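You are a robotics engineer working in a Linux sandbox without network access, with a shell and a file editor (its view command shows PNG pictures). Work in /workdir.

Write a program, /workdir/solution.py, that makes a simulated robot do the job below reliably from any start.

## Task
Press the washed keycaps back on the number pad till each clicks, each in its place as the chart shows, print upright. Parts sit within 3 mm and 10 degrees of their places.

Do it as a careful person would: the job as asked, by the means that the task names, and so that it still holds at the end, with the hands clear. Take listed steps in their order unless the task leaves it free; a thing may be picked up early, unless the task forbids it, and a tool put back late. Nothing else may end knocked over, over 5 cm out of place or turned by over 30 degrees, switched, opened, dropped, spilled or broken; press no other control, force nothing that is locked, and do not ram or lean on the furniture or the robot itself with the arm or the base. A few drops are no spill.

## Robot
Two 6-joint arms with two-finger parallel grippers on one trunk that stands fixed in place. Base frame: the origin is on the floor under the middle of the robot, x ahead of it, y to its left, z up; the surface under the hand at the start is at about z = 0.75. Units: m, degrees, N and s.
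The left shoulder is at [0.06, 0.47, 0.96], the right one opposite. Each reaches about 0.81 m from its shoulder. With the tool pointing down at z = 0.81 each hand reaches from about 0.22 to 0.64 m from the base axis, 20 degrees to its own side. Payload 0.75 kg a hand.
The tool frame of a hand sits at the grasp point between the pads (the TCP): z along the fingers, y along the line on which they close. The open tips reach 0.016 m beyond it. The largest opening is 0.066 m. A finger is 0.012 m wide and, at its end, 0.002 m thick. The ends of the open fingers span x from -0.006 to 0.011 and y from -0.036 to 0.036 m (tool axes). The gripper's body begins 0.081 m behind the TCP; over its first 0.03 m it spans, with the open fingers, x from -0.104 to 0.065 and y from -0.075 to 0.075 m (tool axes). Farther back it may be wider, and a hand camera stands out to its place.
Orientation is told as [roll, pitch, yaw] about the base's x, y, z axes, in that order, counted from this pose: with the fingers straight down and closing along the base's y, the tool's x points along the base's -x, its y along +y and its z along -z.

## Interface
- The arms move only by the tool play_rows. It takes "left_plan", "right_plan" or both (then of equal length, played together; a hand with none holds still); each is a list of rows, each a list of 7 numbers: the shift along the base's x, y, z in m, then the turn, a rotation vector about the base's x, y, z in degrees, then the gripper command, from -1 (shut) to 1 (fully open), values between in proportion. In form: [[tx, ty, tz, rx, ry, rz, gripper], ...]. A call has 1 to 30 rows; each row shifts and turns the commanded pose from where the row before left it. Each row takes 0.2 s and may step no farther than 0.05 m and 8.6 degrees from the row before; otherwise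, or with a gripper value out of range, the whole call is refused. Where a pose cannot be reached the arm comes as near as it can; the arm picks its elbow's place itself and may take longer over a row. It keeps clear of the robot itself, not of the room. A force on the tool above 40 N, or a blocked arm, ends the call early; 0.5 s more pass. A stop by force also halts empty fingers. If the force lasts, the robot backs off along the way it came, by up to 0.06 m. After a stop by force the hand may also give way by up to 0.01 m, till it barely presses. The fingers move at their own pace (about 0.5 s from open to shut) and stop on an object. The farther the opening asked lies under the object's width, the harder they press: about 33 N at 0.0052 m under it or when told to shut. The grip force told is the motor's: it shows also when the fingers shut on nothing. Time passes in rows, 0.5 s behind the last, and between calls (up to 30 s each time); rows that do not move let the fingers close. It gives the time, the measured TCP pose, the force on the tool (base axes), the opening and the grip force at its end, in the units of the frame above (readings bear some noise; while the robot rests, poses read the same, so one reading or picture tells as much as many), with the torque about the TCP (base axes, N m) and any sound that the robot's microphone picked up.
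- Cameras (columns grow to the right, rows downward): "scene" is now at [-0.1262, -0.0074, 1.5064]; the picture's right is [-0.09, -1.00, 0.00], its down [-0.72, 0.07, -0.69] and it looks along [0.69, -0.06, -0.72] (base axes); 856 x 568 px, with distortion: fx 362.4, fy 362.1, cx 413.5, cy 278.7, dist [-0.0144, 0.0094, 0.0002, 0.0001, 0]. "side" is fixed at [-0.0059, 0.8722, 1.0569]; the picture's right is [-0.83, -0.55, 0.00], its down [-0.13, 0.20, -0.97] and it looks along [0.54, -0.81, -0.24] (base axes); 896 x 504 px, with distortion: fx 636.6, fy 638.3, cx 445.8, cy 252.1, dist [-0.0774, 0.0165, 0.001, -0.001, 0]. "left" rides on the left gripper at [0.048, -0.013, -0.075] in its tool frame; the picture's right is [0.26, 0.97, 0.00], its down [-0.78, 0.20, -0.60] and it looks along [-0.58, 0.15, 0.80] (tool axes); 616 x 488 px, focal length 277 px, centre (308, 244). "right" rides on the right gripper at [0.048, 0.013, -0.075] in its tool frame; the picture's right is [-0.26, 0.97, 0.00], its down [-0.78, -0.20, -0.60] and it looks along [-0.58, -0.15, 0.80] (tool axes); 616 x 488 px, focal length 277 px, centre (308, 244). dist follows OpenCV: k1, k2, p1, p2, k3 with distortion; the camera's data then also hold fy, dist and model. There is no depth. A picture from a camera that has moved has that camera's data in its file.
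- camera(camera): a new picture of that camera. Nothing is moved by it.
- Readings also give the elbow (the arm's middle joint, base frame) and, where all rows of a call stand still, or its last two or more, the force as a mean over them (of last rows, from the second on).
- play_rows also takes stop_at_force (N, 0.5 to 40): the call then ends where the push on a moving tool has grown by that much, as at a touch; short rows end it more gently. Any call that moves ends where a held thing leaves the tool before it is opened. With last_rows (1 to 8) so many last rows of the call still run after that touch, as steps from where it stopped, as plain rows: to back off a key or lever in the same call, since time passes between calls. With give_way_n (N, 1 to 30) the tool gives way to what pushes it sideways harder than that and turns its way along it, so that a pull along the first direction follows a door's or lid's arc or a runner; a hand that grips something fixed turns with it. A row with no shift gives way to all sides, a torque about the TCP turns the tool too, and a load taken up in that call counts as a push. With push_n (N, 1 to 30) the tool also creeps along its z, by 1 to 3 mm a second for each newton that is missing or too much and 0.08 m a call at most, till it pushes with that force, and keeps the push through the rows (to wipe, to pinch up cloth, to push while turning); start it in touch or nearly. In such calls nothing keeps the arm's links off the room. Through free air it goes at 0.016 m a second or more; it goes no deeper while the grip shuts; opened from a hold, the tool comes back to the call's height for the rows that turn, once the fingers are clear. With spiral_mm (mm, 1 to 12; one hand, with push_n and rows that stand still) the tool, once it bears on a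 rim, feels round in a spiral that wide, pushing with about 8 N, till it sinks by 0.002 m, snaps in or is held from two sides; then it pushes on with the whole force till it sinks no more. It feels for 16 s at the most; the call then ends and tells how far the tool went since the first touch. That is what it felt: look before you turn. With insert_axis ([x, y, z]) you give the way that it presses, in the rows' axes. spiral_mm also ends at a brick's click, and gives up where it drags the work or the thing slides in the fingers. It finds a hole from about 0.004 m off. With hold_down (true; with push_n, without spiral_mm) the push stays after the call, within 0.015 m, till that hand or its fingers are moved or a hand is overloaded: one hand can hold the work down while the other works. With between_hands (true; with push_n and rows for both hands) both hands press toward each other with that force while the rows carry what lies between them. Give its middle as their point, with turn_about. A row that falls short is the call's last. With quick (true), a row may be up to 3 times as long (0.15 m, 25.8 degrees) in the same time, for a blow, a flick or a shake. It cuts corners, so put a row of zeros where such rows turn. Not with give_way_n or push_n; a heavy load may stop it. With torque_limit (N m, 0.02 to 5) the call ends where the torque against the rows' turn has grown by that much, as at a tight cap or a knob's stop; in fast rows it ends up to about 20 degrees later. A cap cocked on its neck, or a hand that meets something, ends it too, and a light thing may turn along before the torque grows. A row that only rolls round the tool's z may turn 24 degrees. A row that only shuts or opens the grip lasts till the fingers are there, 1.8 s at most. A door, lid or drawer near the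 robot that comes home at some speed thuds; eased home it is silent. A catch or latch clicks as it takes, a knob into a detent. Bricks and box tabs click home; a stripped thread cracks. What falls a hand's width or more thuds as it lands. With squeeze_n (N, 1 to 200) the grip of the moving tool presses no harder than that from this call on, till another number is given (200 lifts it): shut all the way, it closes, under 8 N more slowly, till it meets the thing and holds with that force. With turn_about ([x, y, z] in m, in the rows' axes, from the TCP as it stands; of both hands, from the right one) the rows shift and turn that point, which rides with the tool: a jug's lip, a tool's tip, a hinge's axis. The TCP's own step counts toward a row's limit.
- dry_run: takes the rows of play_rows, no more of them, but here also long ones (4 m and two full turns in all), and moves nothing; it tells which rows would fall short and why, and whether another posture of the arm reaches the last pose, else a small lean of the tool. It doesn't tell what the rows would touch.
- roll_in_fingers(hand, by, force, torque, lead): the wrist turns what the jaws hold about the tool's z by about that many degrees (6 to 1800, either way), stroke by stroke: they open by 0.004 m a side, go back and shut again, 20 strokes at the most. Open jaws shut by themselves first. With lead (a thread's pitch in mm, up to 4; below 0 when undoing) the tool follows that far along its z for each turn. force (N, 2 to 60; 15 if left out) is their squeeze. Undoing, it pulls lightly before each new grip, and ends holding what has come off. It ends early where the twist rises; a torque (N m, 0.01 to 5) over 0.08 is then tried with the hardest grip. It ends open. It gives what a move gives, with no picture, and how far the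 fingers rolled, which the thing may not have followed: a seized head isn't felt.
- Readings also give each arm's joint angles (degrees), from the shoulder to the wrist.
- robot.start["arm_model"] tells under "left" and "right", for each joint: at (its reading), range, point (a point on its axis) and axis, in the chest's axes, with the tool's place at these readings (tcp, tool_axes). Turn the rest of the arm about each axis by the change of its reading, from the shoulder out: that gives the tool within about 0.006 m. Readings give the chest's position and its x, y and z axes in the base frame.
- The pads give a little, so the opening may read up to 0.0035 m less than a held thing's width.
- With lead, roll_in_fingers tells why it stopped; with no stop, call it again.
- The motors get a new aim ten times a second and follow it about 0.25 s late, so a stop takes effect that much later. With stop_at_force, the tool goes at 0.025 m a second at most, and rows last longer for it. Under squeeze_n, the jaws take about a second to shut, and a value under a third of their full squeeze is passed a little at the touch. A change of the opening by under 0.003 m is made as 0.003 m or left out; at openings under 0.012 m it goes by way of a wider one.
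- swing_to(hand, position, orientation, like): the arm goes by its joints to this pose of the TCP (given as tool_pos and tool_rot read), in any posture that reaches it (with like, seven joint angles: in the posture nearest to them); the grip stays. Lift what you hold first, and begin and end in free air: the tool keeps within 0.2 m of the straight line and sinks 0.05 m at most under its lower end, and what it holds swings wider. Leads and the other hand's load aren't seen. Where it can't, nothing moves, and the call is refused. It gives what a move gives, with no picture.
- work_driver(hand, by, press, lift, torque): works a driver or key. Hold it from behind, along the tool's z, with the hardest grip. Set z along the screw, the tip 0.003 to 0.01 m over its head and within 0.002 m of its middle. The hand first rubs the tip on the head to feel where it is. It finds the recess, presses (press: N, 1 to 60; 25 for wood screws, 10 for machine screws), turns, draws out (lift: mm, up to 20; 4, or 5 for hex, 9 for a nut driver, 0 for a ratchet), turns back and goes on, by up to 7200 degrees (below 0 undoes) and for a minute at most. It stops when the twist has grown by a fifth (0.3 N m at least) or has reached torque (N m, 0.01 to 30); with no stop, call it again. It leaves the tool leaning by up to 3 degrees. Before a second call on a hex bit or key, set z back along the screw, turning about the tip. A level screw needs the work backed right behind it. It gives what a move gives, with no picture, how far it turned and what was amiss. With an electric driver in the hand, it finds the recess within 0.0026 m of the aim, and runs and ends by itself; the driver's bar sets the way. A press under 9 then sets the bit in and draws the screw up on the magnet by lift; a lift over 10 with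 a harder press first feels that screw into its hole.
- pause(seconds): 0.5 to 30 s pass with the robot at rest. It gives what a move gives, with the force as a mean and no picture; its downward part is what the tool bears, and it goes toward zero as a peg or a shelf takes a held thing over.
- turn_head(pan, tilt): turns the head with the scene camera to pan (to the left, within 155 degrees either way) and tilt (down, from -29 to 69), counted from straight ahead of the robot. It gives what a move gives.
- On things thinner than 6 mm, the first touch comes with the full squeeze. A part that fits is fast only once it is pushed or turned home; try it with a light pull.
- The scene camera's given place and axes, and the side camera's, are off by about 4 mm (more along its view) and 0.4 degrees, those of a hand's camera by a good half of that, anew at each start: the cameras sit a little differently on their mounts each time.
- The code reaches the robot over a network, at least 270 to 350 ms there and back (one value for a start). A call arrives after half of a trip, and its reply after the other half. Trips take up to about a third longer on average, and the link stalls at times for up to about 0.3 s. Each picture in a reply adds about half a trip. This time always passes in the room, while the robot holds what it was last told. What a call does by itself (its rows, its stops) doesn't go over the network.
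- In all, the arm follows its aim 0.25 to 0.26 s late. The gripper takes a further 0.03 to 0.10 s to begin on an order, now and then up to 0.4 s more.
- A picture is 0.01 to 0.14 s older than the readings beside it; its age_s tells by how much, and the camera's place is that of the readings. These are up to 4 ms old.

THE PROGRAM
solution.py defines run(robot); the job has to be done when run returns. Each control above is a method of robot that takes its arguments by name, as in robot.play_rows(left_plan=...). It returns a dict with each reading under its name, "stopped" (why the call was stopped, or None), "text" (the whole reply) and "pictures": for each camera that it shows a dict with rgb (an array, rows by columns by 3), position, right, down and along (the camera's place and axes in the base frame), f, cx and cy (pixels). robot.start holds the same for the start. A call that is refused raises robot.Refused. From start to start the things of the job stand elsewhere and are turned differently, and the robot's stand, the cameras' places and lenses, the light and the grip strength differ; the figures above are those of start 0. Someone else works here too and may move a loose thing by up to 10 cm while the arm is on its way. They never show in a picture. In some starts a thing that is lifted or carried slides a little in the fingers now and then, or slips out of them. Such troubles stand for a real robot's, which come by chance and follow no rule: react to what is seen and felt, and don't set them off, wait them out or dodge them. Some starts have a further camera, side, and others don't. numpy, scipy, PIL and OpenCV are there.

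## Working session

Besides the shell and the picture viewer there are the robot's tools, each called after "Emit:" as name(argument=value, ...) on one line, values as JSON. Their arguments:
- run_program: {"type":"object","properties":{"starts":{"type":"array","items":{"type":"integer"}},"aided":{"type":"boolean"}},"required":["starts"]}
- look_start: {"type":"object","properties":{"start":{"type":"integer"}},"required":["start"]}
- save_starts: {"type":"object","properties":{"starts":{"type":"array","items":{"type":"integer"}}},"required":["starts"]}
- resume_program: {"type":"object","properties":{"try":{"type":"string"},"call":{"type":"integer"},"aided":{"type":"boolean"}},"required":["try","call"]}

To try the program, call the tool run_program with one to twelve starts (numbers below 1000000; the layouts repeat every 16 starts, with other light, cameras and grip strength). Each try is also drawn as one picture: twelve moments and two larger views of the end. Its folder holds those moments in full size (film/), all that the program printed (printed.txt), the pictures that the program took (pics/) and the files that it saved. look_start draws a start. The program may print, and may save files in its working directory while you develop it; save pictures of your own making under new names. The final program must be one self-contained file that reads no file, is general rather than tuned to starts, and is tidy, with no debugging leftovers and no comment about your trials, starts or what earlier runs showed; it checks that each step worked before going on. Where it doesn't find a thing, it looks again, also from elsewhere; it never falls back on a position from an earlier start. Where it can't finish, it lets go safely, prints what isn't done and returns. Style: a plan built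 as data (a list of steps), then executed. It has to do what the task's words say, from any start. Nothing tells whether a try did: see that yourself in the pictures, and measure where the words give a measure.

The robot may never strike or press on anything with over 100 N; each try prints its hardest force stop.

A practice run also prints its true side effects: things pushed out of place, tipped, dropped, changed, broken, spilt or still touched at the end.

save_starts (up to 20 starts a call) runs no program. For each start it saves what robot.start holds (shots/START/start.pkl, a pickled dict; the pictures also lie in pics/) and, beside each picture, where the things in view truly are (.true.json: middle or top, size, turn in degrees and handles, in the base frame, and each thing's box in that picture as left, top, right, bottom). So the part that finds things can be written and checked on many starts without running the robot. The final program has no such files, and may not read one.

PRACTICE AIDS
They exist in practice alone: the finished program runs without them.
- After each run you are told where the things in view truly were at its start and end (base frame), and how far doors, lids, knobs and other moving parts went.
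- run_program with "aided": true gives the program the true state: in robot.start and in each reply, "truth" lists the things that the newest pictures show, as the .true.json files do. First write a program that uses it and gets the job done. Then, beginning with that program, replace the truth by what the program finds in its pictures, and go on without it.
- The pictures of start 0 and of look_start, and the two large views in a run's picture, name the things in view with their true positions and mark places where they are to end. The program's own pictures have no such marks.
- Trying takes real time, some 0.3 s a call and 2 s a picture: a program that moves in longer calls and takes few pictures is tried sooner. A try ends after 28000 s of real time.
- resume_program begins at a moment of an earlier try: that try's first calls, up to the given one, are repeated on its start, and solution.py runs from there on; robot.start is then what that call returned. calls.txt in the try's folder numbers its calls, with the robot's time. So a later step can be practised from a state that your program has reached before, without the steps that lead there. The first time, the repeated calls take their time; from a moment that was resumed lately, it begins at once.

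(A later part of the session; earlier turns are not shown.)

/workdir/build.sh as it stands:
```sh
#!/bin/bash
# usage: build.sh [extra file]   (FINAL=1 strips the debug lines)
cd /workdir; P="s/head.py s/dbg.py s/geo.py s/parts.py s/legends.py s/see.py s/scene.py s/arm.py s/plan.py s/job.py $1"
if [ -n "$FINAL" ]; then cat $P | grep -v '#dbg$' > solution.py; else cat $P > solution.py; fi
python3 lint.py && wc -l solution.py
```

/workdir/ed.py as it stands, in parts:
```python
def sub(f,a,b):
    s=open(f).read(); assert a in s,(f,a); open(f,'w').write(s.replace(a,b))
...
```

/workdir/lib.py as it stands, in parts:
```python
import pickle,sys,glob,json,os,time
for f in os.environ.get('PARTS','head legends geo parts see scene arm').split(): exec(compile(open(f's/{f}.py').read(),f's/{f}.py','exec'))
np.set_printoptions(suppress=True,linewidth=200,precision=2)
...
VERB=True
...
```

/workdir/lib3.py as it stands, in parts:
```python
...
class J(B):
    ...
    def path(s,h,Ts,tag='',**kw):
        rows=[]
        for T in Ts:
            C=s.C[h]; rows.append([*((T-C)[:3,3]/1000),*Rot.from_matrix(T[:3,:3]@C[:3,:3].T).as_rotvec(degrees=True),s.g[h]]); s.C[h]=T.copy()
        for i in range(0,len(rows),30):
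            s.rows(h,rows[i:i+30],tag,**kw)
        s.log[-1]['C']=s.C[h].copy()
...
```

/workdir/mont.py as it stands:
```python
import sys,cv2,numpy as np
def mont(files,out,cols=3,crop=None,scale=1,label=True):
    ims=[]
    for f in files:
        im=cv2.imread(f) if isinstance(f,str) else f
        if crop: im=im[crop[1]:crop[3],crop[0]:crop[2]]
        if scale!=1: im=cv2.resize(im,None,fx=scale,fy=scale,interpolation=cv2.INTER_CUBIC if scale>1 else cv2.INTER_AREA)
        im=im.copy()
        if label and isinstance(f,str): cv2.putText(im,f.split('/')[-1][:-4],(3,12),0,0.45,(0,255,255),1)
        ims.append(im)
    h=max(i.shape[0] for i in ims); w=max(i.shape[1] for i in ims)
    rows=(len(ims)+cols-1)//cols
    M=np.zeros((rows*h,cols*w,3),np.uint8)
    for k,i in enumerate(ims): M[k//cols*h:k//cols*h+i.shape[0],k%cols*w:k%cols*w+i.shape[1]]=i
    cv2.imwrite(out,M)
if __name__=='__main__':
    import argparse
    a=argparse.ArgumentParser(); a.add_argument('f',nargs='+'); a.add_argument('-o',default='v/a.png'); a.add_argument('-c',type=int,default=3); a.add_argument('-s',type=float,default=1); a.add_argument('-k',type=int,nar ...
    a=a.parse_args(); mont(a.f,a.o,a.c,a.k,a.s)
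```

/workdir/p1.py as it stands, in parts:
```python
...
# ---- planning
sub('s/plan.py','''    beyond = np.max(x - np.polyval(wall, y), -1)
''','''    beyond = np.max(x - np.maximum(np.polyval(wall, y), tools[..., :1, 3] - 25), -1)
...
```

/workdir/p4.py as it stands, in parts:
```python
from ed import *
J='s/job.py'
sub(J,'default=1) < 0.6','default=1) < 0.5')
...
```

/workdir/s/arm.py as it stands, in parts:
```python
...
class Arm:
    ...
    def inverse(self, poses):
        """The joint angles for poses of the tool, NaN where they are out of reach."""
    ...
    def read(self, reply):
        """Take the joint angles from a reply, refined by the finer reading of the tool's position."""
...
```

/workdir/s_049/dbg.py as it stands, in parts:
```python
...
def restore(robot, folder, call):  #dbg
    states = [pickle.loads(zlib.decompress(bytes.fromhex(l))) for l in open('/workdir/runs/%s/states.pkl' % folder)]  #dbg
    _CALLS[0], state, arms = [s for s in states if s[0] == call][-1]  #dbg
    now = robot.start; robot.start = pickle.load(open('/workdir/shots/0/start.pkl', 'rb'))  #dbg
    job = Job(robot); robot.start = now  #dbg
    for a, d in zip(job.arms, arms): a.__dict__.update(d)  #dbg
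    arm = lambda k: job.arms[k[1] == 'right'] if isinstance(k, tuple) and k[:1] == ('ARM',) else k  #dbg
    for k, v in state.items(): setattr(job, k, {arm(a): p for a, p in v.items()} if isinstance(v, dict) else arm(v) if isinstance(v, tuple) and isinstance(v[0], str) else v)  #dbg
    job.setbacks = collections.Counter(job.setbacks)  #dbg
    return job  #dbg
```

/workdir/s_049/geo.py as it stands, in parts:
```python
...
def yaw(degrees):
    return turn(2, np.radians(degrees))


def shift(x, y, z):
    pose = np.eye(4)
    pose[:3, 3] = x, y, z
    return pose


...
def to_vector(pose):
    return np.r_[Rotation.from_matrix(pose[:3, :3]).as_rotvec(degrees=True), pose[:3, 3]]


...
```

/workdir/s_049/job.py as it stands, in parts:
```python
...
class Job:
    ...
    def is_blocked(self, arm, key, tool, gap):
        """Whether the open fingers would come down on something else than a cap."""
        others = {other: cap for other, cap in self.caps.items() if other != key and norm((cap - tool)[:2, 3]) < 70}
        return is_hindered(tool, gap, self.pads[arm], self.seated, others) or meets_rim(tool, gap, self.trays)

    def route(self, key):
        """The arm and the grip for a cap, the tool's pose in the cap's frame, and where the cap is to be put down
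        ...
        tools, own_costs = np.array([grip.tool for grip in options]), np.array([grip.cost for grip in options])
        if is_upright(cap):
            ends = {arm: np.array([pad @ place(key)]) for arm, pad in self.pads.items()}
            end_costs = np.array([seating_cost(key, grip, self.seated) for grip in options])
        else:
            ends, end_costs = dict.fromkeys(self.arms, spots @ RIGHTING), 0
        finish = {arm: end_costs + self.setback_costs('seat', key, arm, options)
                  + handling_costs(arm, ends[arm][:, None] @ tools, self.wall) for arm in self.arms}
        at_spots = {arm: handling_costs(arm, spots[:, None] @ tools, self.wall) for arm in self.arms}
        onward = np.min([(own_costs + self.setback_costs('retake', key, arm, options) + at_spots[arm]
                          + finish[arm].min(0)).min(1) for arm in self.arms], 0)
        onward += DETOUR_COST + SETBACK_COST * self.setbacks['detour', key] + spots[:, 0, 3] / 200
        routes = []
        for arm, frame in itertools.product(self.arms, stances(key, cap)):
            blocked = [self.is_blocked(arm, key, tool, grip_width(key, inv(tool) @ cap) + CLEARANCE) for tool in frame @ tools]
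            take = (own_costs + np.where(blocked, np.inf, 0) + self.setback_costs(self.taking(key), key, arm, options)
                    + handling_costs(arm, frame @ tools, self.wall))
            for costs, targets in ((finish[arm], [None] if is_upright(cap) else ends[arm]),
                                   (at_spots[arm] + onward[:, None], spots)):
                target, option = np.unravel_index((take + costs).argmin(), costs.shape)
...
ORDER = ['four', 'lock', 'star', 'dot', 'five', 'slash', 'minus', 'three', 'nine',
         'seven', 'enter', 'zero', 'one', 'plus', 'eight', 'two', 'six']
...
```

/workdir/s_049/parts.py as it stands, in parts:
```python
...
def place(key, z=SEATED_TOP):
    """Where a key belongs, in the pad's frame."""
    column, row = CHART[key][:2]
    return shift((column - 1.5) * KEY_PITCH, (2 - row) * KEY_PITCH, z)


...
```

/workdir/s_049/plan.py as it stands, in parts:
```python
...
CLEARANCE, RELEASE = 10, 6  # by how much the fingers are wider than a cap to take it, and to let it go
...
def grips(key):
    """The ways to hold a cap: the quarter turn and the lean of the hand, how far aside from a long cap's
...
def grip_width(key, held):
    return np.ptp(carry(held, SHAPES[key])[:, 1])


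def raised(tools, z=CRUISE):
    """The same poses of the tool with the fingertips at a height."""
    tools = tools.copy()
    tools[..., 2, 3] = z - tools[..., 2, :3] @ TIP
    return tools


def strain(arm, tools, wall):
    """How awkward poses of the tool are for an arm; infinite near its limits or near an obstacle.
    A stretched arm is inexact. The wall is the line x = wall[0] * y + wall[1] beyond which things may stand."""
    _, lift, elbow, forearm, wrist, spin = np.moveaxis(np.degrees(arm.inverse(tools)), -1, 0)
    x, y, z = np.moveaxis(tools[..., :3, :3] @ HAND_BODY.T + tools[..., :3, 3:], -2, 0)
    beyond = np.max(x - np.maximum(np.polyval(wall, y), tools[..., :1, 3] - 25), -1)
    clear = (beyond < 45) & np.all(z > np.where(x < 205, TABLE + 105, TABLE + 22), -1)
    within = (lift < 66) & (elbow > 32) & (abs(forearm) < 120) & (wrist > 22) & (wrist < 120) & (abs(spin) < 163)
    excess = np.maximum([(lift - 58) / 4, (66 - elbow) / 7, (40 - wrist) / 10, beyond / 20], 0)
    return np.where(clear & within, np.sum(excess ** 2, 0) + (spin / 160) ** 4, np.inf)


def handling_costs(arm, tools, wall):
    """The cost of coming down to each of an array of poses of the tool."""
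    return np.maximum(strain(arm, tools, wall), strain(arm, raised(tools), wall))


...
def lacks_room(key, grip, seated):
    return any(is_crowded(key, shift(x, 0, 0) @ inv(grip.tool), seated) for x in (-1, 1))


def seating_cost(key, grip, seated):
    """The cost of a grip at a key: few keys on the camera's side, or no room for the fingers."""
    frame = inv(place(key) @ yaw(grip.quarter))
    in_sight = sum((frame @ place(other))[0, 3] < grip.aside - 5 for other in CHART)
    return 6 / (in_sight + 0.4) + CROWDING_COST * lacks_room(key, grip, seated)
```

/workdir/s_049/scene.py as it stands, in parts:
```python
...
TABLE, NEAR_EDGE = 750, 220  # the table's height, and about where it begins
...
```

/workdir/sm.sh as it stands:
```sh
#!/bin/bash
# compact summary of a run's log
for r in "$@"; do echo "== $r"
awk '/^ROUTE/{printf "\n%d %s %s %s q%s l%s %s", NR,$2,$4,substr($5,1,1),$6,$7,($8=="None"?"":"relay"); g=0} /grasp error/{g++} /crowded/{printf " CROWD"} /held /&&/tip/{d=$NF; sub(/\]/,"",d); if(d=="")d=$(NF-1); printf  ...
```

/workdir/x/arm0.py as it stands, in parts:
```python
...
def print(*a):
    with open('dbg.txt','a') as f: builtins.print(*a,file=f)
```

```bash
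cd /workdir; ./sm.sh 049_start131 | cut -c1-220; ls runs/049_start131 runs/049_start131/film
```

```text
== 049_start131

53 four 10.2 r q90 l-10 relay g1 d-8.9 m0.98
64 four 2.1 l q180 l10 g1 d-7.7 m0.97 o o o c c c c p20 p27 g1 d-8.4 m0.97 NOCLICK [2.23 1.53 4.09] RETRY o o c p20*
127 lock 2.6 l q180 l15 g1 d-7.8 m0.95 o o c p20*
154 star 14.9 l q0 l10 relay g2 d-7.8 m0.93
166 star 6.3 l q0 l-25 g3 d-7.5 m0.96 o o c c c p20 p27 g3 d-8.3 m0.93 NOCLICK [-0.11 1.97 3.44] RETRY o o c c c STEM 0.96 0.88 [ 0.76 -0.79 0.42 -0.26 -0.02 1.31] f f f p20*
230 dot 24.4 r q270 l35 relay g2 d-7.8 m0.95
243 dot 6.7 l q0 l-10 g1 d-8.7 m0.96 o o c p20*
272 five 2.9 l q180 l15 g4 d-9.0 m0.96 o o o c p20*
312 slash 11.7 r q180 l-10 relay g2 d-8.3 m0.92
324 slash 3.9 l q180 l20 g6 d-8.2 m0.91 o RETRY g6 d-7.4 m0.96 o o c p20*
371 minus 18.6 r q270 l20 relay g10 d-2.7 m0.96
391 minus 8.3 l q0 l-30 g2 d-6.2 m0.95 o o c p20*
426 three 13.9 l q270 l30 g2 d-5.3 m0.95 o o o c p20*
464 nine 22.4 l q270 l25 g7 d-6.6 m0.95 o o o c p20*
510 seven 12.0 r q180 l0 relay g2 d-8.6 m0.96
522 seven 5.5 l q270 l20 g3 d-7.3 m0.96 o o c p20*
554 enter 6.1 l q0 l-25 g3 d-4.6 m0.87 o o o c c c p20*
598 zero 8.4 r q180 l5 relay g1 d-9.3 m0.97
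609 zero 2.0 l q180 l10 g5 d-8.6 m0.97 o o o c p20*
658 one 14.2 r q90 l-25 relay g1 d-6.6 m0.96
670 one 12.3 l q0 l15 relay g5 d-7.8 m0.97
685 one 14.3 l q0 l15 relay g2 d-8.2 m0.97
697 one 16.3 l q0 l15 relay g1 d-8.2 m0.97
708 one 18.3 l q0 l15 relay g1 d-8.0 m0.97
719 one 20.3 l q0 l15 relay g1 d-7.7 m0.97
730 one 22.3 l q0 l15 relay g1 d-7.5 m0.97
741 one 24.3 l q0 l15 relay g1 d-7.8 m0.97
752 one 26.3 l q0 l15 relay g1 d-7.9 m0.97
763 one 28.3 l q0 l15 relay g2 d-7.2 m0.97
776 one 30.3 l q0 l15 relay g2 d-7.2 m0.97
789 one 32.3 l q0 l15 relay g1 d-7.3 m0.97 !799:no way was found to bring the one cap to its place 
802 one 31.1 l q270 l30 g7 d-7.3 m0.97 CROWD o o o STEM 0.98 0.99 [ 0.93 0.06 -0.87 0.03 -0.09 1.44] f f p20 p27 STEM 0.98 0.85 [ 1.19 -0.42 0.85 0.14 -0.1 1.1 ] f f p20*
862 plus 34.8 l q0 l-25 g3 d-4.6 m0.97 CROWD o o o STEM 0.95 0.73 [ 0.41 3.57 -1.24 -0.87 -0.42 2.33] f f f p20 p27*
915 eight 38.0 r q270 l15 relay g8 d-6.8 m0.98
933 eight 28.3 l q180 l15 g10 d-8.6 m0.97 CROWD o o o o o STEM 0.98 0.88 [ 0.66 -4.05 -0.16 -0.25 0.15 1.37] f f f f f p20*
1007 two 27.9 l q180 l10 g6 d-8.2 m0.95 CROWD o o o STEM 0.97 0.87 [ 0.98 -2.62 -0.08 -0.09 0.16 1.36] f f f p20*
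1057 six 36.0 r q90 l0 relay g4 d-9.3 m0.97
1071 six 29.3 l q0 l-20 g4 d-7.0 m0.96 CROWD o o o STEM 0.97 0.68 [-0.05 -1.32 -2.66 -0.05 0.05 0.93] f f f f f p20*
1136 STRAY inspect set() set()
runs/049_start131:
calls.txt
dbg.txt
film
film.png
log.pkl
pics
printed.txt
solution.py
states.pkl

runs/049_start131/film:
00_0s.png
01_57s.png
02_126s.png
03_200s.png
04_319s.png
05_497s.png
06_771s.png
07_949s.png
08_1169s.png
09_1439s.png
10_1867s.png
11_2258s.png
```

```bash
cd /workdir; for s in 129 138 139 134; do ./sm.sh 049_start$s | grep -n -A2 '!' | cut -c1-260; echo; done; grep -c "heard" runs/049_*/dbg.txt; grep -h "heard" runs/049_*/dbg.txt | cut -c1-120 | sort | uniq -c | sort -rn | head -8
```

```text
7:188 five 5.1 l q180 l25 !192:the five cap is not where it was 
8-194 STRAY search five [447.3 405.7]
9-200 five 7.0 l q0 l-25 g7 d-8.4 m0.95 o o o o c p20*
--
23:646 plus 19.2 l q180 l0 relay !649:the plus cap is not where it was 
24-652 plus 17.3 l q0 l5 relay g1 d-8.7 m0.94
25-663 plus 10.5 r q270 l20/11 g2 d-8.5 m0.92 o o o c STEM 0.94 0.86 [ 1.89 0.1 -0.35 0.2 -0.11 2.69] f f f f f f f p20*
--
27:723 eight 28.8 l q180 l20 g3 d-9.5 m0.86 !733:the eight cap does not sit in the fingers as it should 
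28-737 STRAY search eight [286.93 -6.62]
29-741 eight 30.3 l q0 l-20 g2 d-6.3 m0.95 CROWD o o o STEM 0.97 0.78 [ 0.33 0.5 2.08 -0.41 0.06 1.41] f f f f p20*

23:662 plus 7.6 l q90 l-5/-8 g2 d-9.7 m0.96 o RETRY g2 d-8.5 m0.95 o o o c STEM 0.94 0.57 [ 2.58 0.12 -1.07 -0.64 3.01 -3.58] !714:the plus cap does not lie on its stem 
24-716 STRAY search plus [483.87 157.07] STEM 0.96 0.93 [ 1.1 0.15 -0.25 0.17 -0.19 1.21] STEM 0.94 0.83 [3.25 3.62 1.33 0.08 1.05 4.02] f f p20*
25-732 eight 34.1 r q270 l5 relay g3 d-9.3 m0.96

3:53 four 3.2 r q180 l-15 !57:the four cap is not where it was 
4-59 STRAY search four [ 513.84 -293.1 ]
5-69 four 5.4 r q180 l-15 g1 d-7.2 m0.97 o o c p20*
--
18:414 nine 2.6 r q90 l-10 g3 d-9.1 m0.97 RETRY g3 d-8.3 m0.14 !433:the nine cap does not sit in the fingers as it should 
19-437 nine 3.2 r q270 l10 g2 d-8.0 m0.96 o o c c c p20*
20-470 seven 10.3 r q270 l20 g1 d-7.7 m0.96 o o o c c c c RETRY o o c c c c RETRY o o c p20*

8:172 dot 3.8 l q270 l-20 g1 d-7.0 m0.93 !185:the pad is not where it was 
9-202 dot 5.8 l q270 l-20 g3 d-6.7 m0.91 o o o o c p20*
10-248 five 5.4 l q0 l15 g2 d-8.4 m0.94 o o o c p20*

runs/049_start128/dbg.txt:0
runs/049_start129/dbg.txt:0
runs/049_start130/dbg.txt:0
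runs/049_start131/dbg.txt:0
runs/049_start132/dbg.txt:0
runs/049_start133/dbg.txt:0
runs/049_start134/dbg.txt:0
runs/049_start135/dbg.txt:0
runs/049_start136/dbg.txt:0
runs/049_start137/dbg.txt:0
runs/049_start138/dbg.txt:0
runs/049_start139/dbg.txt:0
```

```bash
cd /workdir; sed -n 668,712p runs/049_start131/dbg.txt | cut -c1-190
```

```text
      down 15 [1.46 4.01 7.66] [-2.3, -3.8, 2.8]
CHECK 653
ROUTE one cost 12.3 left 0 15 [  0.     0.    30.   260.   240.   762.36] t=1682
    look 138 left t=1696
      found one match 0.97 share 1.00 sharp 1.7 [  2.01  -1.83  28.36 264.99  88.71 758.16]
    look 139 left t=1702
      found one match 0.98 share 0.97 sharp 2.7 [  1.79  -1.98  28.   262.39  86.25 760.5 ]
      grasp error [ 1.14 -0.92 -0.98] [-0.77 -1.37  0.8 ]
      grasp error [ 0.85 -1.19 -0.71] [-0.34 -1.47  0.62]
      grasp error [ 1.47 -1.39 -0.7 ] [-0.77 -1.93  0.5 ]
      grasp error [ 1.21 -0.8  -0.44] [-0.77 -1.29  0.25]
      grasp error [ 0.77 -0.29 -0.45] [-0.63 -0.63  0.31]
    look 140 left t=1720
      held one match 0.97 share 1.00 [ 0.09  0.39 -0.34 -1.2  -0.77 -0.2 ] opening 17.4 tip [-2.3  -0.02 -7.76]
      down 3 [ 0.77 -0.89  0.62] [-2.2, 1.5, 2.2]
      down 9 [ 1.54 -0.77  4.53] [-4.1, 4.8, 18.2]
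CHECK 675
ROUTE one cost 14.3 left 0 15 [  0.     0.    30.   260.   160.   762.36] t=1743
    look 141 left t=1747
      found one match 0.96 share 0.91 sharp 1.7 [  2.29  -0.37  31.33 264.33 242.44 758.97]
    look 142 left t=1755
      found one match 0.98 share 0.96 sharp 2.7 [  2.32  -1.26  31.1  262.08 239.68 760.56]
      grasp error [ 0.57  0.31 -1.59] [-0.99 -0.07  1.4 ]
      grasp error [ 0.06  0.67 -0.42] [-0.49  0.53  0.33]
    look 143 left t=1770
      held one match 0.97 share 1.00 [-0.03  0.51  0.48 -0.99 -0.94 -0.06] opening 17.2 tip [-2.28  0.01 -8.25]
      down 3 [ 0.28 -0.77  0.76] [0.0, -0.3, 1.4]
      down 9 [ 0.75 -1.13  4.78] [-2.3, 2.4, 13.1]
CHECK 694
ROUTE one cost 16.3 left 0 15 [  0.     0.    30.   260.   240.   762.36] t=1793
    look 144 left t=1797
      found one match 0.96 share 0.98 sharp 1.7 [  2.09  -1.39  30.29 264.66 161.43 759.17]
    look 145 left t=1805
      found one match 0.98 share 0.99 sharp 2.7 [  2.03  -1.69  29.83 261.84 159.02 760.65]
      grasp error [-0.01 -0.11 -0.56] [-0.07 -0.1   0.55]
    look 146 left t=1814
      held one match 0.97 share 1.00 [-0.16  0.73  0.39 -0.52 -1.34 -0.07] opening 17.3 tip [-3.22  0.05 -8.24]
      down 3 [ 0.22 -0.48  0.94] [-0.2, -0.1, 4.8]
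      down 9 [ 0.52 -0.74  4.79] [-2.3, 4.1, 20.6]
CHECK 711
ROUTE one cost 18.3 left 0 15 [  0.     0.    30.   260.   160.   762.36] t=1836
    look 147 left t=1840
      found one match 0.97 share 1.00 sharp 1.7 [  2.36  -0.77  30.63 263.67 242.57 758.84]
    look 148 left t=1848
      found one match 0.98 share 1.00 sharp 2.7 [  2.14  -1.56  30.54 261.47 239.97 760.92]
```

```bash
cd /workdir; cat > t31.py <<'EOF'
import os
os.environ['PARTS']='head dbg legends geo parts see scene arm plan job'
exec(open('lib.py').read())
class R: start=None
job=restore(R,'049_start131',675); key='one'; cap=job.caps[key]
print(to_vector(cap), job.seated)
options=grips(key); tools=np.array([g.tool for g in options])
arm=job.arms[0]
end=np.array([seating_cost(key,g,job.seated) for g in options])
fin=handling_costs(arm,job.pads[arm]@place(key)@tools,job.wall)
spot=shift(260,240,762.36)@yaw(30)
a=handling_costs(arm,spot@tools,job.wall); b=handling_costs(arm,cap@tools,job.wall)
bl=[job.is_blocked(arm,key,t,grip_width(key,inv(t)@cap)+CLEARANCE) for t in cap@tools]
for g,e,f,x,y,z in zip(options,end,fin,a,b,bl):
    if np.isfinite(f): print(g.quarter,g.lean,'own %.1f end %.1f fin %.1f spot %.1f cap %.1f'%(g.cost,e,f,x,y),z, np.degrees(arm.inverse(spot@g.tool)).round(),np.degrees(arm.inverse(cap@g.tool)).round())
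print(job.trays, job.wall)
EOF
python3 t31.py
```

```text
[  0.     0.    30.91 261.43 239.25 757.92] {'five', 'slash', 'star', 'nine', 'four', 'zero', 'enter', 'seven', 'three', 'lock', 'dot', 'minus'}
0 -30 own 7.0 end 40.0 fin 2.3 spot inf cap inf False [ -68.   23.  131.   48.   42. -139.] [ -68.   24.  131.   48.   41. -140.]
0 -25 own 5.0 end 40.0 fin 0.6 spot inf cap inf False [ -65.   21.  132.   43.   38. -132.] [ -65.   22.  131.   43.   38. -133.]
0 -20 own 3.3 end 40.0 fin 0.0 spot inf cap inf False [ -62.   20.  132.   37.   35. -123.] [ -61.   21.  132.   37.   34. -125.]
0 -15 own 1.9 end 40.0 fin 0.0 spot inf cap inf False [ -58.   19.  132.   29.   32. -113.] [ -58.   20.  132.   29.   32. -114.]
0 -10 own 0.9 end 40.0 fin 0.0 spot inf cap inf False [ -55.   18.  132.   20.   31. -102.] [ -55.   19.  131.   20.   30. -103.]
0 -5 own 0.3 end 40.0 fin 1.5 spot inf cap inf False [-52.  18. 131.  10.  30. -90.] [-51.  19. 131.  10.  30. -91.]
0 0 own 0.0 end 40.0 fin 6.0 spot inf cap inf False [-48.  18. 131.   0.  31. -78.] [-48.  19. 130.   0.  30. -79.]
0 5 own 0.0 end 40.0 fin 16.2 spot inf cap inf False [-45.  19. 130.  -9.  33. -68.] [-45.  20. 130.  -9.  32. -68.]
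90 -30 own 7.0 end 1.8 fin 0.2 spot inf cap inf False [ -52.   34.  107.    4.   69. -174.] [ -51.   34.  107.    4.   68. -175.]
90 -25 own 5.0 end 1.8 fin 0.3 spot inf cap inf False [ -51.   30.  112.    4.   63. -174.] [ -51.   31.  111.    4.   62. -175.]
90 -20 own 3.3 end 1.8 fin 0.7 spot inf cap inf False [ -51.   27.  116.    4.   56. -174.] [ -51.   28.  116.    3.   56. -174.]
90 -15 own 1.9 end 1.8 fin 1.3 spot inf cap inf False [ -51.   25.  120.    3.   50. -173.] [ -50.   25.  120.    3.   50. -173.]
90 -10 own 0.9 end 1.8 fin 2.1 spot inf cap inf False [ -50.   22.  124.    2.   44. -172.] [ -50.   23.  124.    2.   43. -173.]
90 -5 own 0.3 end 1.8 fin 3.4 spot inf cap inf False [ -49.   20.  128.    2.   37. -171.] [ -49.   21.  128.    1.   37. -171.]
90 0 own 0.0 end 1.8 fin 5.2 spot inf cap inf False [ -49.   18.  132.    0.   30. -169.] [ -49.   19.  131.    0.   30. -170.]
90 5 own 0.0 end 1.8 fin 7.6 spot inf cap inf False [ -48.   16.  135.   -3.   24. -166.] [ -48.   17.  135.   -2.   23. -167.]
90 10 own 0.4 end 1.8 fin 11.1 spot inf cap inf False [ -47.   15.  139.   -8.   17. -160.] [ -47.   16.  139.   -7.   16. -161.]
90 15 own 1.2 end 1.8 fin 15.9 spot inf cap inf False [ -47.   14.  142.  -21.   10. -146.] [ -47.   15.  142.  -22.    9. -146.]
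180 -5 own 0.3 end 25.4 fin 11.9 spot inf cap inf False [-46.  19. 130.  -9.  33. 111.] [-46.  20. 130.  -9.  32. 111.]
180 0 own 0.0 end 25.4 fin 4.6 spot inf cap inf False [-50.  18. 131.  -0.  31. 100.] [-50.  19. 131.  -0.  30. 100.]
180 5 own 0.0 end 25.4 fin 1.6 spot inf cap inf False [-53.  18. 132.  10.  30.  88.] [-53.  19. 131.  10.  29.  87.]
180 10 own 0.4 end 25.4 fin 1.0 spot inf cap inf False [-56.  18. 132.  20.  31.  76.] [-56.  19. 131.  20.  30.  75.]
180 15 own 1.2 end 25.4 fin 0.9 spot inf cap inf False [-59.  19. 132.  29.  32.  65.] [-59.  20. 132.  29.  32.  64.]
180 20 own 2.3 end 25.4 fin 0.9 spot inf cap inf False [-63.  20. 132.  37.  35.  55.] [-63.  21. 131.  37.  34.  54.]
180 25 own 3.7 end 25.4 fin 1.6 spot inf cap inf False [-66.  22. 132.  43.  38.  47.] [-66.  23. 131.  43.  38.  46.]
180 30 own 5.5 end 25.4 fin 3.2 spot inf cap inf False [-69.  24. 131.  48.  42.  40.] [-69.  25. 130.  48.  42.  39.]
270 -20 own 3.3 end 0.5 fin 20.8 spot inf cap inf False [-46.  14. 145. -65.   5.  79.] [-46.  15. 144. -75.   5.  87.]
270 -15 own 1.9 end 0.5 fin 13.8 spot inf cap inf False [-47.  14. 141. -18.  11.  31.] [-47.  16. 141. -19.  10.  30.]
270 -10 own 0.9 end 0.5 fin 9.7 spot inf cap inf False [-48.  15. 137.  -7.  18.  19.] [-48.  17. 137.  -7.  17.  18.]
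270 -5 own 0.3 end 0.5 fin 6.7 spot inf cap inf False [-48.  17. 134.  -2.  24.  14.] [-48.  18. 133.  -2.  24.  13.]
270 0 own 0.0 end 0.5 fin 4.5 spot inf cap inf False [-49.  19. 130.  -0.  31.  11.] [-49.  20. 130.  -0.  31.  10.]
270 5 own 0.0 end 0.5 fin 2.9 spot inf cap inf False [-50.  21. 126.   1.  38.   9.] [-50.  22. 126.   1.  37.   8.]
270 10 own 0.4 end 0.5 fin 1.8 spot inf cap inf False [-50.  23. 122.   2.  44.   8.] [-50.  24. 122.   2.  44.   7.]
270 15 own 1.2 end 0.5 fin 1.1 spot 0.0 cap inf False [-51.  26. 119.   3.  51.   7.] [-50.  27. 118.   3.  50.   6.]
270 20 own 2.3 end 0.5 fin 0.6 spot 0.0 cap inf False [-51.  29. 114.   4.  57.   6.] [-51.  29. 114.   3.  57.   6.]
270 25 own 3.7 end 0.5 fin 0.3 spot 0.0 cap inf False [-52.  32. 110.   4.  63.   6.] [-51.  33. 110.   4.  63.   5.]
270 30 own 5.5 end 25.5 fin 0.1 spot inf cap 0.0 False [-52.  35. 106.   4.  69.   6.] [-52.  36. 105.   4.  69.   5.]
270 35 own 7.6 end 25.5 fin 0.1 spot 0.0 cap inf False [-52.  38. 102.   5.  75.   5.] [-52.  39. 101.   4.  75.   5.]
270 40 own 10.1 end 25.5 fin 0.1 spot inf cap inf False [-52.  42.  97.   5.  81.   5.] [-52.  42.  97.   5.  81.   5.]
[array([[ 444.49, -305.22],
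       [ 666.94, -328.24],
       [ 691.43,  -91.53],
       [ 468.98,  -68.52]], dtype=float32), array([[441.58, 544.58],
       [447.02, 305.25],
       [669.22, 310.3 ],
       [663.78, 549.63]], dtype=float32)] [ -0.01 674.23]
```

```bash
cd /workdir; sed -n 414,436p runs/049_start139/dbg.txt | cut -c1-170; echo; sed -n 723,740p runs/049_start129/dbg.txt | cut -c1-170; cat mont.py; cat > t32.py <<'EOF'
import sys,glob,os,cv2,numpy as np
tiles=[]
for run in sorted(glob.glob(f'runs/{sys.argv[1]}_*')):
    files=sorted([f for f in glob.glob(run+'/pics/*.png') if 'left' in f or 'right' in f],key=lambda f:int(os.path.basename(f).split('_')[0]))
    im=cv2.imread(files[int(sys.argv[2]) if len(sys.argv)>2 else -3])[40:400,120:500]
    im=np.clip(im*(230/np.percentile(im,97)),0,255).astype(np.uint8)
    cv2.putText(im,run[-3:],(5,22),0,0.8,(0,0,255),2); tiles.append(im)
while len(tiles)%4: tiles.append(tiles[0]*0)
cv2.imwrite('v/end.png',np.vstack([np.hstack(tiles[i:i+4]) for i in range(0,len(tiles),4)]))
EOF
python3 t32.py 049
```

```text
ROUTE nine cost 2.6 right 90 -10 None t=1031
    look 90 right t=1041
      found nine match 0.98 share 0.95 sharp 2.0 [ -1.2    2.1  -89.71 287.19 -10.25 762.24]
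    look 91 right t=1045
      found nine match 0.98 share 0.95 sharp 2.7 [ -0.92   1.82 -89.71 290.31  -9.64 763.29]
      grasp error [-2.78 -2.73 -2.09] [ 3.07 -2.74  1.64]
      grasp error [-1.88 -0.88 -0.44] [ 1.93 -0.88  0.16]
      grasp error [-0.98 -0.42 -0.48] [ 1.04 -0.42  0.33]
    look 92 right t=1055
      held nine match 0.97 share 0.98 [-0.09 -0.39 -0.05  1.57  0.08  0.57] opening 17.3 tip [-0.12  0.56 -9.08]
    look 93 right t=1060
      track 0.97 [0.1  0.01 0.01]
      pad 12 of 12 score 0.96 edge 1.00/86 [ 0.09 -0.11  0.08 -0.73 -1.1   1.21]
    look 94 right t=1063
      track 0.01 [-0.73  0.49  0.34]
RETRY nine
    look 95 right t=1068
      track 0.12 [2.99 0.42 0.03]
      held nine match 0.14 share 0.44 [ 22.58 -10.12  33.73  -5.18  -5.04  -2.72] opening 16.7 tip [ 5.24 -0.61 -8.33]
TROUBLE the nine cap does not sit in the fingers as it should 
    look 96 right t=1070
      down 3 [ 1.26 -0.42  5.6 ] [-1.4, -4.8, 7.5]
CHECK 427

ROUTE eight cost 28.8 left 180 20 None t=1752
    look 156 left t=1767
      found eight match 0.97 share 0.93 sharp 1.7 [   1.83    1.58 -153.06  287.7    13.56  759.16]
    look 157 left t=1775
      found eight match 0.98 share 1.00 sharp 2.6 [   1.68    0.84 -153.22  285.71   10.92  759.97]
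      grasp error [ 1.79 -1.54  1.48] [-0.37 -2.17 -1.7 ]
      grasp error [ 1.03 -0.96 -0.36] [-0.58 -1.32  0.18]
      grasp error [ 0.36 -0.23 -1.08] [-0.55 -0.37  0.95]
    look 158 left t=1788
      held eight match 0.86 share 0.67 [-17.2    0.25   1.16   1.44   0.9    1.76] opening 17.3 tip [ 2.21  2.61 -9.54]
TROUBLE the eight cap does not sit in the fingers as it should 
    look 159 left t=1790
      down 3 [ 2.95 -3.27  3.71] [1.2, -0.6, -0.6]
      down 9 [ 2.58 -3.24  5.59] [-0.4, -0.2, 2.6]
STRAY search eight [286.93  -6.62]
    look 160 right t=1830
      found eight match 0.97 share 0.91 sharp 1.5 [  -0.12   -3.9  -149.78  295.89  -15.26  759.13]
CHECK 713
import sys,cv2,numpy as np
def mont(files,out,cols=3,crop=None,scale=1,label=True):
    ims=[]
    for f in files:
        im=cv2.imread(f) if isinstance(f,str) else f
        if crop: im=im[crop[1]:crop[3],crop[0]:crop[2]]
        if scale!=1: im=cv2.resize(im,None,fx=scale,fy=scale,interpolation=cv2.INTER_CUBIC if scale>1 else cv2.INTER_AREA)
        im=im.copy()
        if label and isinstance(f,str): cv2.putText(im,f.split('/')[-1][:-4],(3,12),0,0.45,(0,255,255),1)
        ims.append(im)
    h=max(i.shape[0] for i in ims); w=max(i.shape[1] for i in ims)
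    rows=(len(ims)+cols-1)//cols
    M=np.zeros((rows*h,cols*w,3),np.uint8)
    for k,i in enumerate(ims): M[k//cols*h:k//cols*h+i.shape[0],k%cols*w:k%cols*w+i.shape[1]]=i
    cv2.imwrite(out,M)
if __name__=='__main__':
    import argparse
    a=argparse.ArgumentParser(); a.add_argument('f',nargs='+'); a.add_argument('-o',default='v/a.png'); a.add_argument('-c',type=int,default=3); a.add_argument('-s',type=float,default=1); a.add_argument('-k',type=int,nargs=4)
    a=a.parse_args(); mont(a.f,a.o,a.c,a.k,a.s)
```

View /workdir/v/end.png

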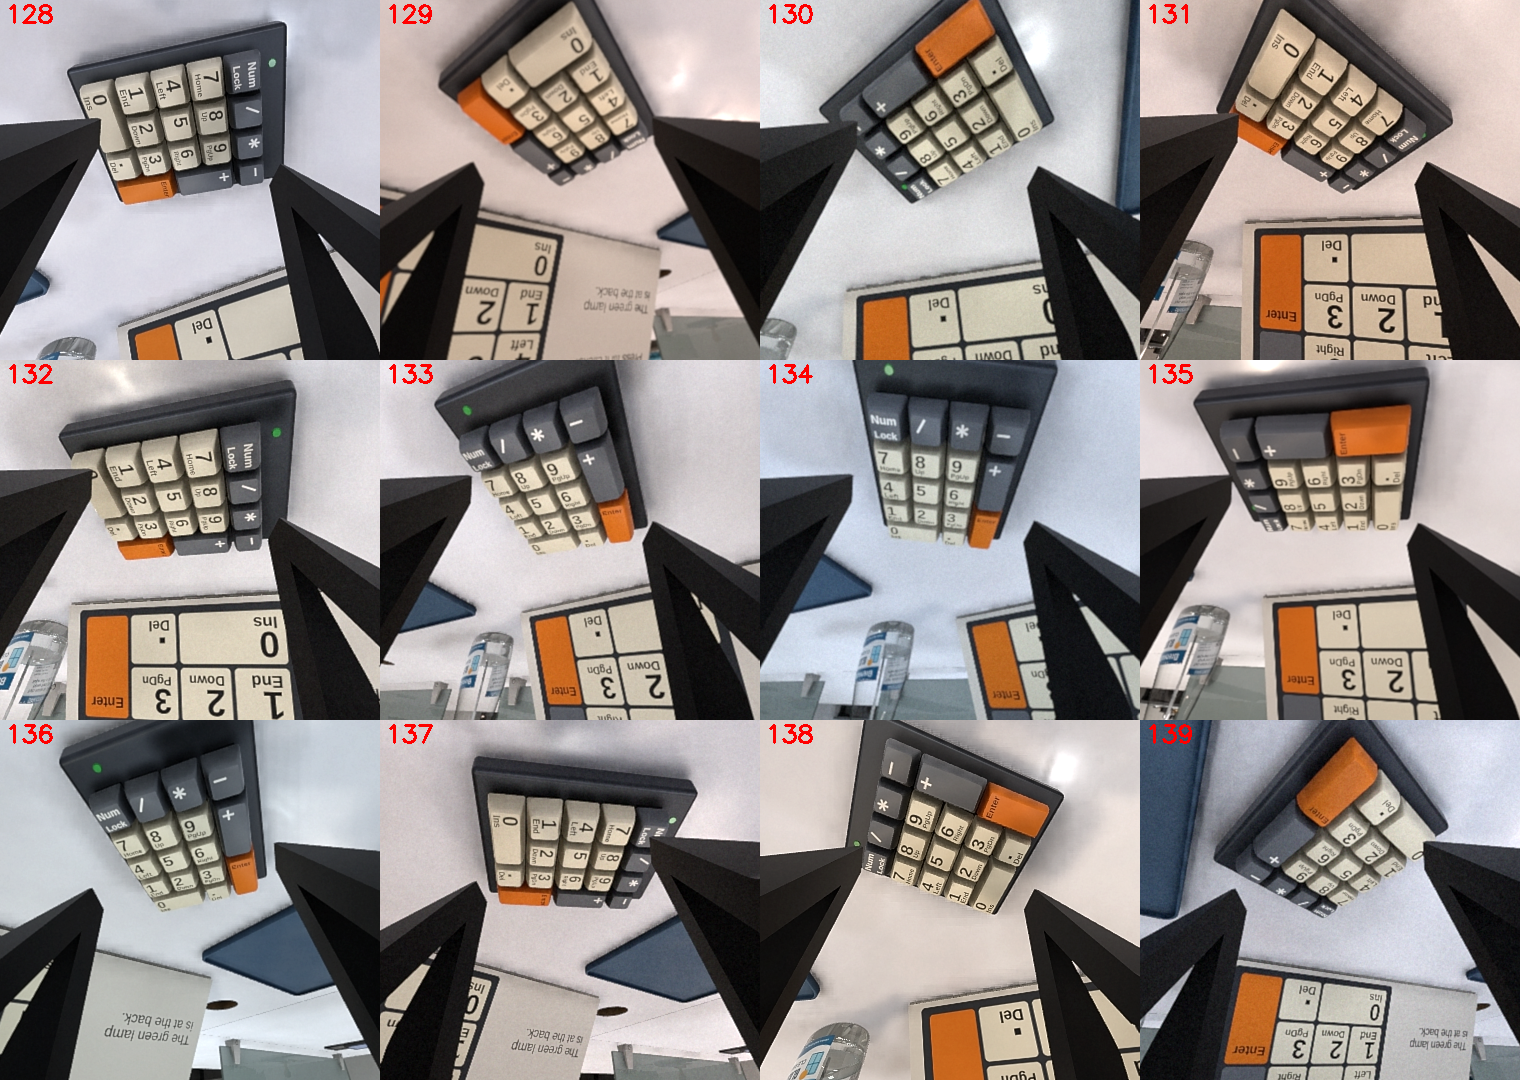

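```bash
cd /workdir; cat > /tmp/p.py <<'EOF'
from ed import *
sub('s/plan.py','''def strain(arm, tools, wall):
    """How awkward poses of the tool are for an arm; infinite near its limits or near an obstacle.
    A stretched arm is inexact. The wall is the line x = wall[0] * y + wall[1] beyond which things may stand."""''',
'''def strain(arm, tools, wall, spare=0):
    """How awkward poses of the tool are for an arm; infinite near its limits or near an obstacle, with some mm
    and degrees to spare. A stretched arm is inexact. The wall is the line x = wall[0] * y + wall[1] beyond
    which things may stand."""''')
sub('s/plan.py','''    clear = (beyond < 45) & np.all(z > np.where(x < 205, TABLE + 105, TABLE + 22), -1)
    within = (lift < 66) & (elbow > 32) & (abs(forearm) < 120) & (wrist > 22) & (wrist < 120) & (abs(spin) < 163)
''','''    clear = (beyond < 45) & np.all(z - spare > np.where(x - spare < 205, TABLE + 105, TABLE + 22), -1)
    within = ((lift < 66) & (elbow > 32) & (wrist > 22) & (np.maximum(abs(forearm), wrist) < 120 - spare)
              & (abs(spin) < 163 - spare))
''')
sub('s/plan.py','''def handling_costs(arm, tools, wall):
    """The cost of coming down to each of an array of poses of the tool."""
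    return np.maximum(strain(arm, tools, wall), strain(arm, raised(tools), wall))''','''def handling_costs(arm, tools, wall, spare=0):
    """The cost of coming down to each of an array of poses of the tool."""
    return np.maximum(strain(arm, tools, wall, spare), strain(arm, raised(tools), wall, spare))''')
sub('s/job.py','at_spots = {arm: handling_costs(arm, spots[:, None] @ tools, self.wall) for','at_spots = {arm: handling_costs(arm, spots[:, None] @ tools, self.wall, spare=6) for')
sub('s/job.py',"SETBACK_COST * self.setbacks['detour', key] + spots","self.setbacks['detour', key] ** 2 + spots")
EOF
PYTHONPATH=. python3 /tmp/p.py
cat > t33.py <<'EOF'
import os,sys
os.environ['PARTS']='head dbg legends geo parts see scene arm plan job'
exec(open('lib.py').read().replace("f's/{f}.py').read()","f'{sys.argv[1]}/{f}.py').read()")); VERB=False
from multiprocessing import Pool
def one(run):
    rng=np.random.default_rng(int(run[-3:]))
    first=pickle.loads(zlib.decompress(bytes.fromhex(open(run+'/states.pkl').readline())))[0]
    class R: start=None
    res=[]
    for rep in range(2):
        job=restore(R,run[5:],first)
        turn_=yaw(rng.uniform(0,360)*rep)
        job.pads={a:p@turn_ for a,p in job.pads.items()}
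        out=[]
        for key in ORDER:
            if key not in job.caps: job.seated.add(key); continue
            s=''
            for n in range(20):
                r=job.route(key)
                if r is None: s+='N'; break
                arm,grip,tool,spot=r
                if spot is None: s+='S' if not lacks_room(key,grip,job.seated) else 'C'; job.seated.add(key); job.caps.pop(key); break
                job.caps[key]=shift(*rng.normal(0,3,2),rng.normal(-3.5,1.5))@spot@yaw(rng.normal(0,2)); job.setbacks['detour',key]+=1; s+='d'
            out.append(s)
        res.append(run[5:]+' '+' '.join(out))
    return res
with Pool(4) as p:
    L=sum(p.map(one,sorted(glob.glob('runs/049_*')+glob.glob('runs/047_*'))),[])
for l in L:
    if 'dd' in l or 'N' in l: print(l)
t=' '.join(l.split(' ',1)[1] for l in L); print({c:t.count(c) for c in 'dSCN'})
EOF
nproc; (time python3 t33.py s_049) 2>&1 | tail -30; python3 t33.py s | tail -20
```

```text
2
047_start119 dS S S dS S dS dS S S ddS S dS dS S dC C dC
049_start131 dS S dS dS S dS dS S S dS S dS ddS C dC C dC
049_start135 dS S S dS S dS dS S S dS dS dS ddS S dC C dC
{'d': 379, 'S': 656, 'C': 148, 'N': 0}

real	4m42.702s
user	8m38.091s
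sys	0m20.327s
{'d': 377, 'S': 655, 'C': 149, 'N': 0}
```

```bash
cd /workdir; FINAL=1 ./build.sh; grep -n "dbg\|pickle\|open(" solution.py | grep -v "is_open" | cut -c1-120 | head; rm -rf s_050; cp -r s s_050; cp solution.py s_050/final.py
```

```text
1821 solution.py
```

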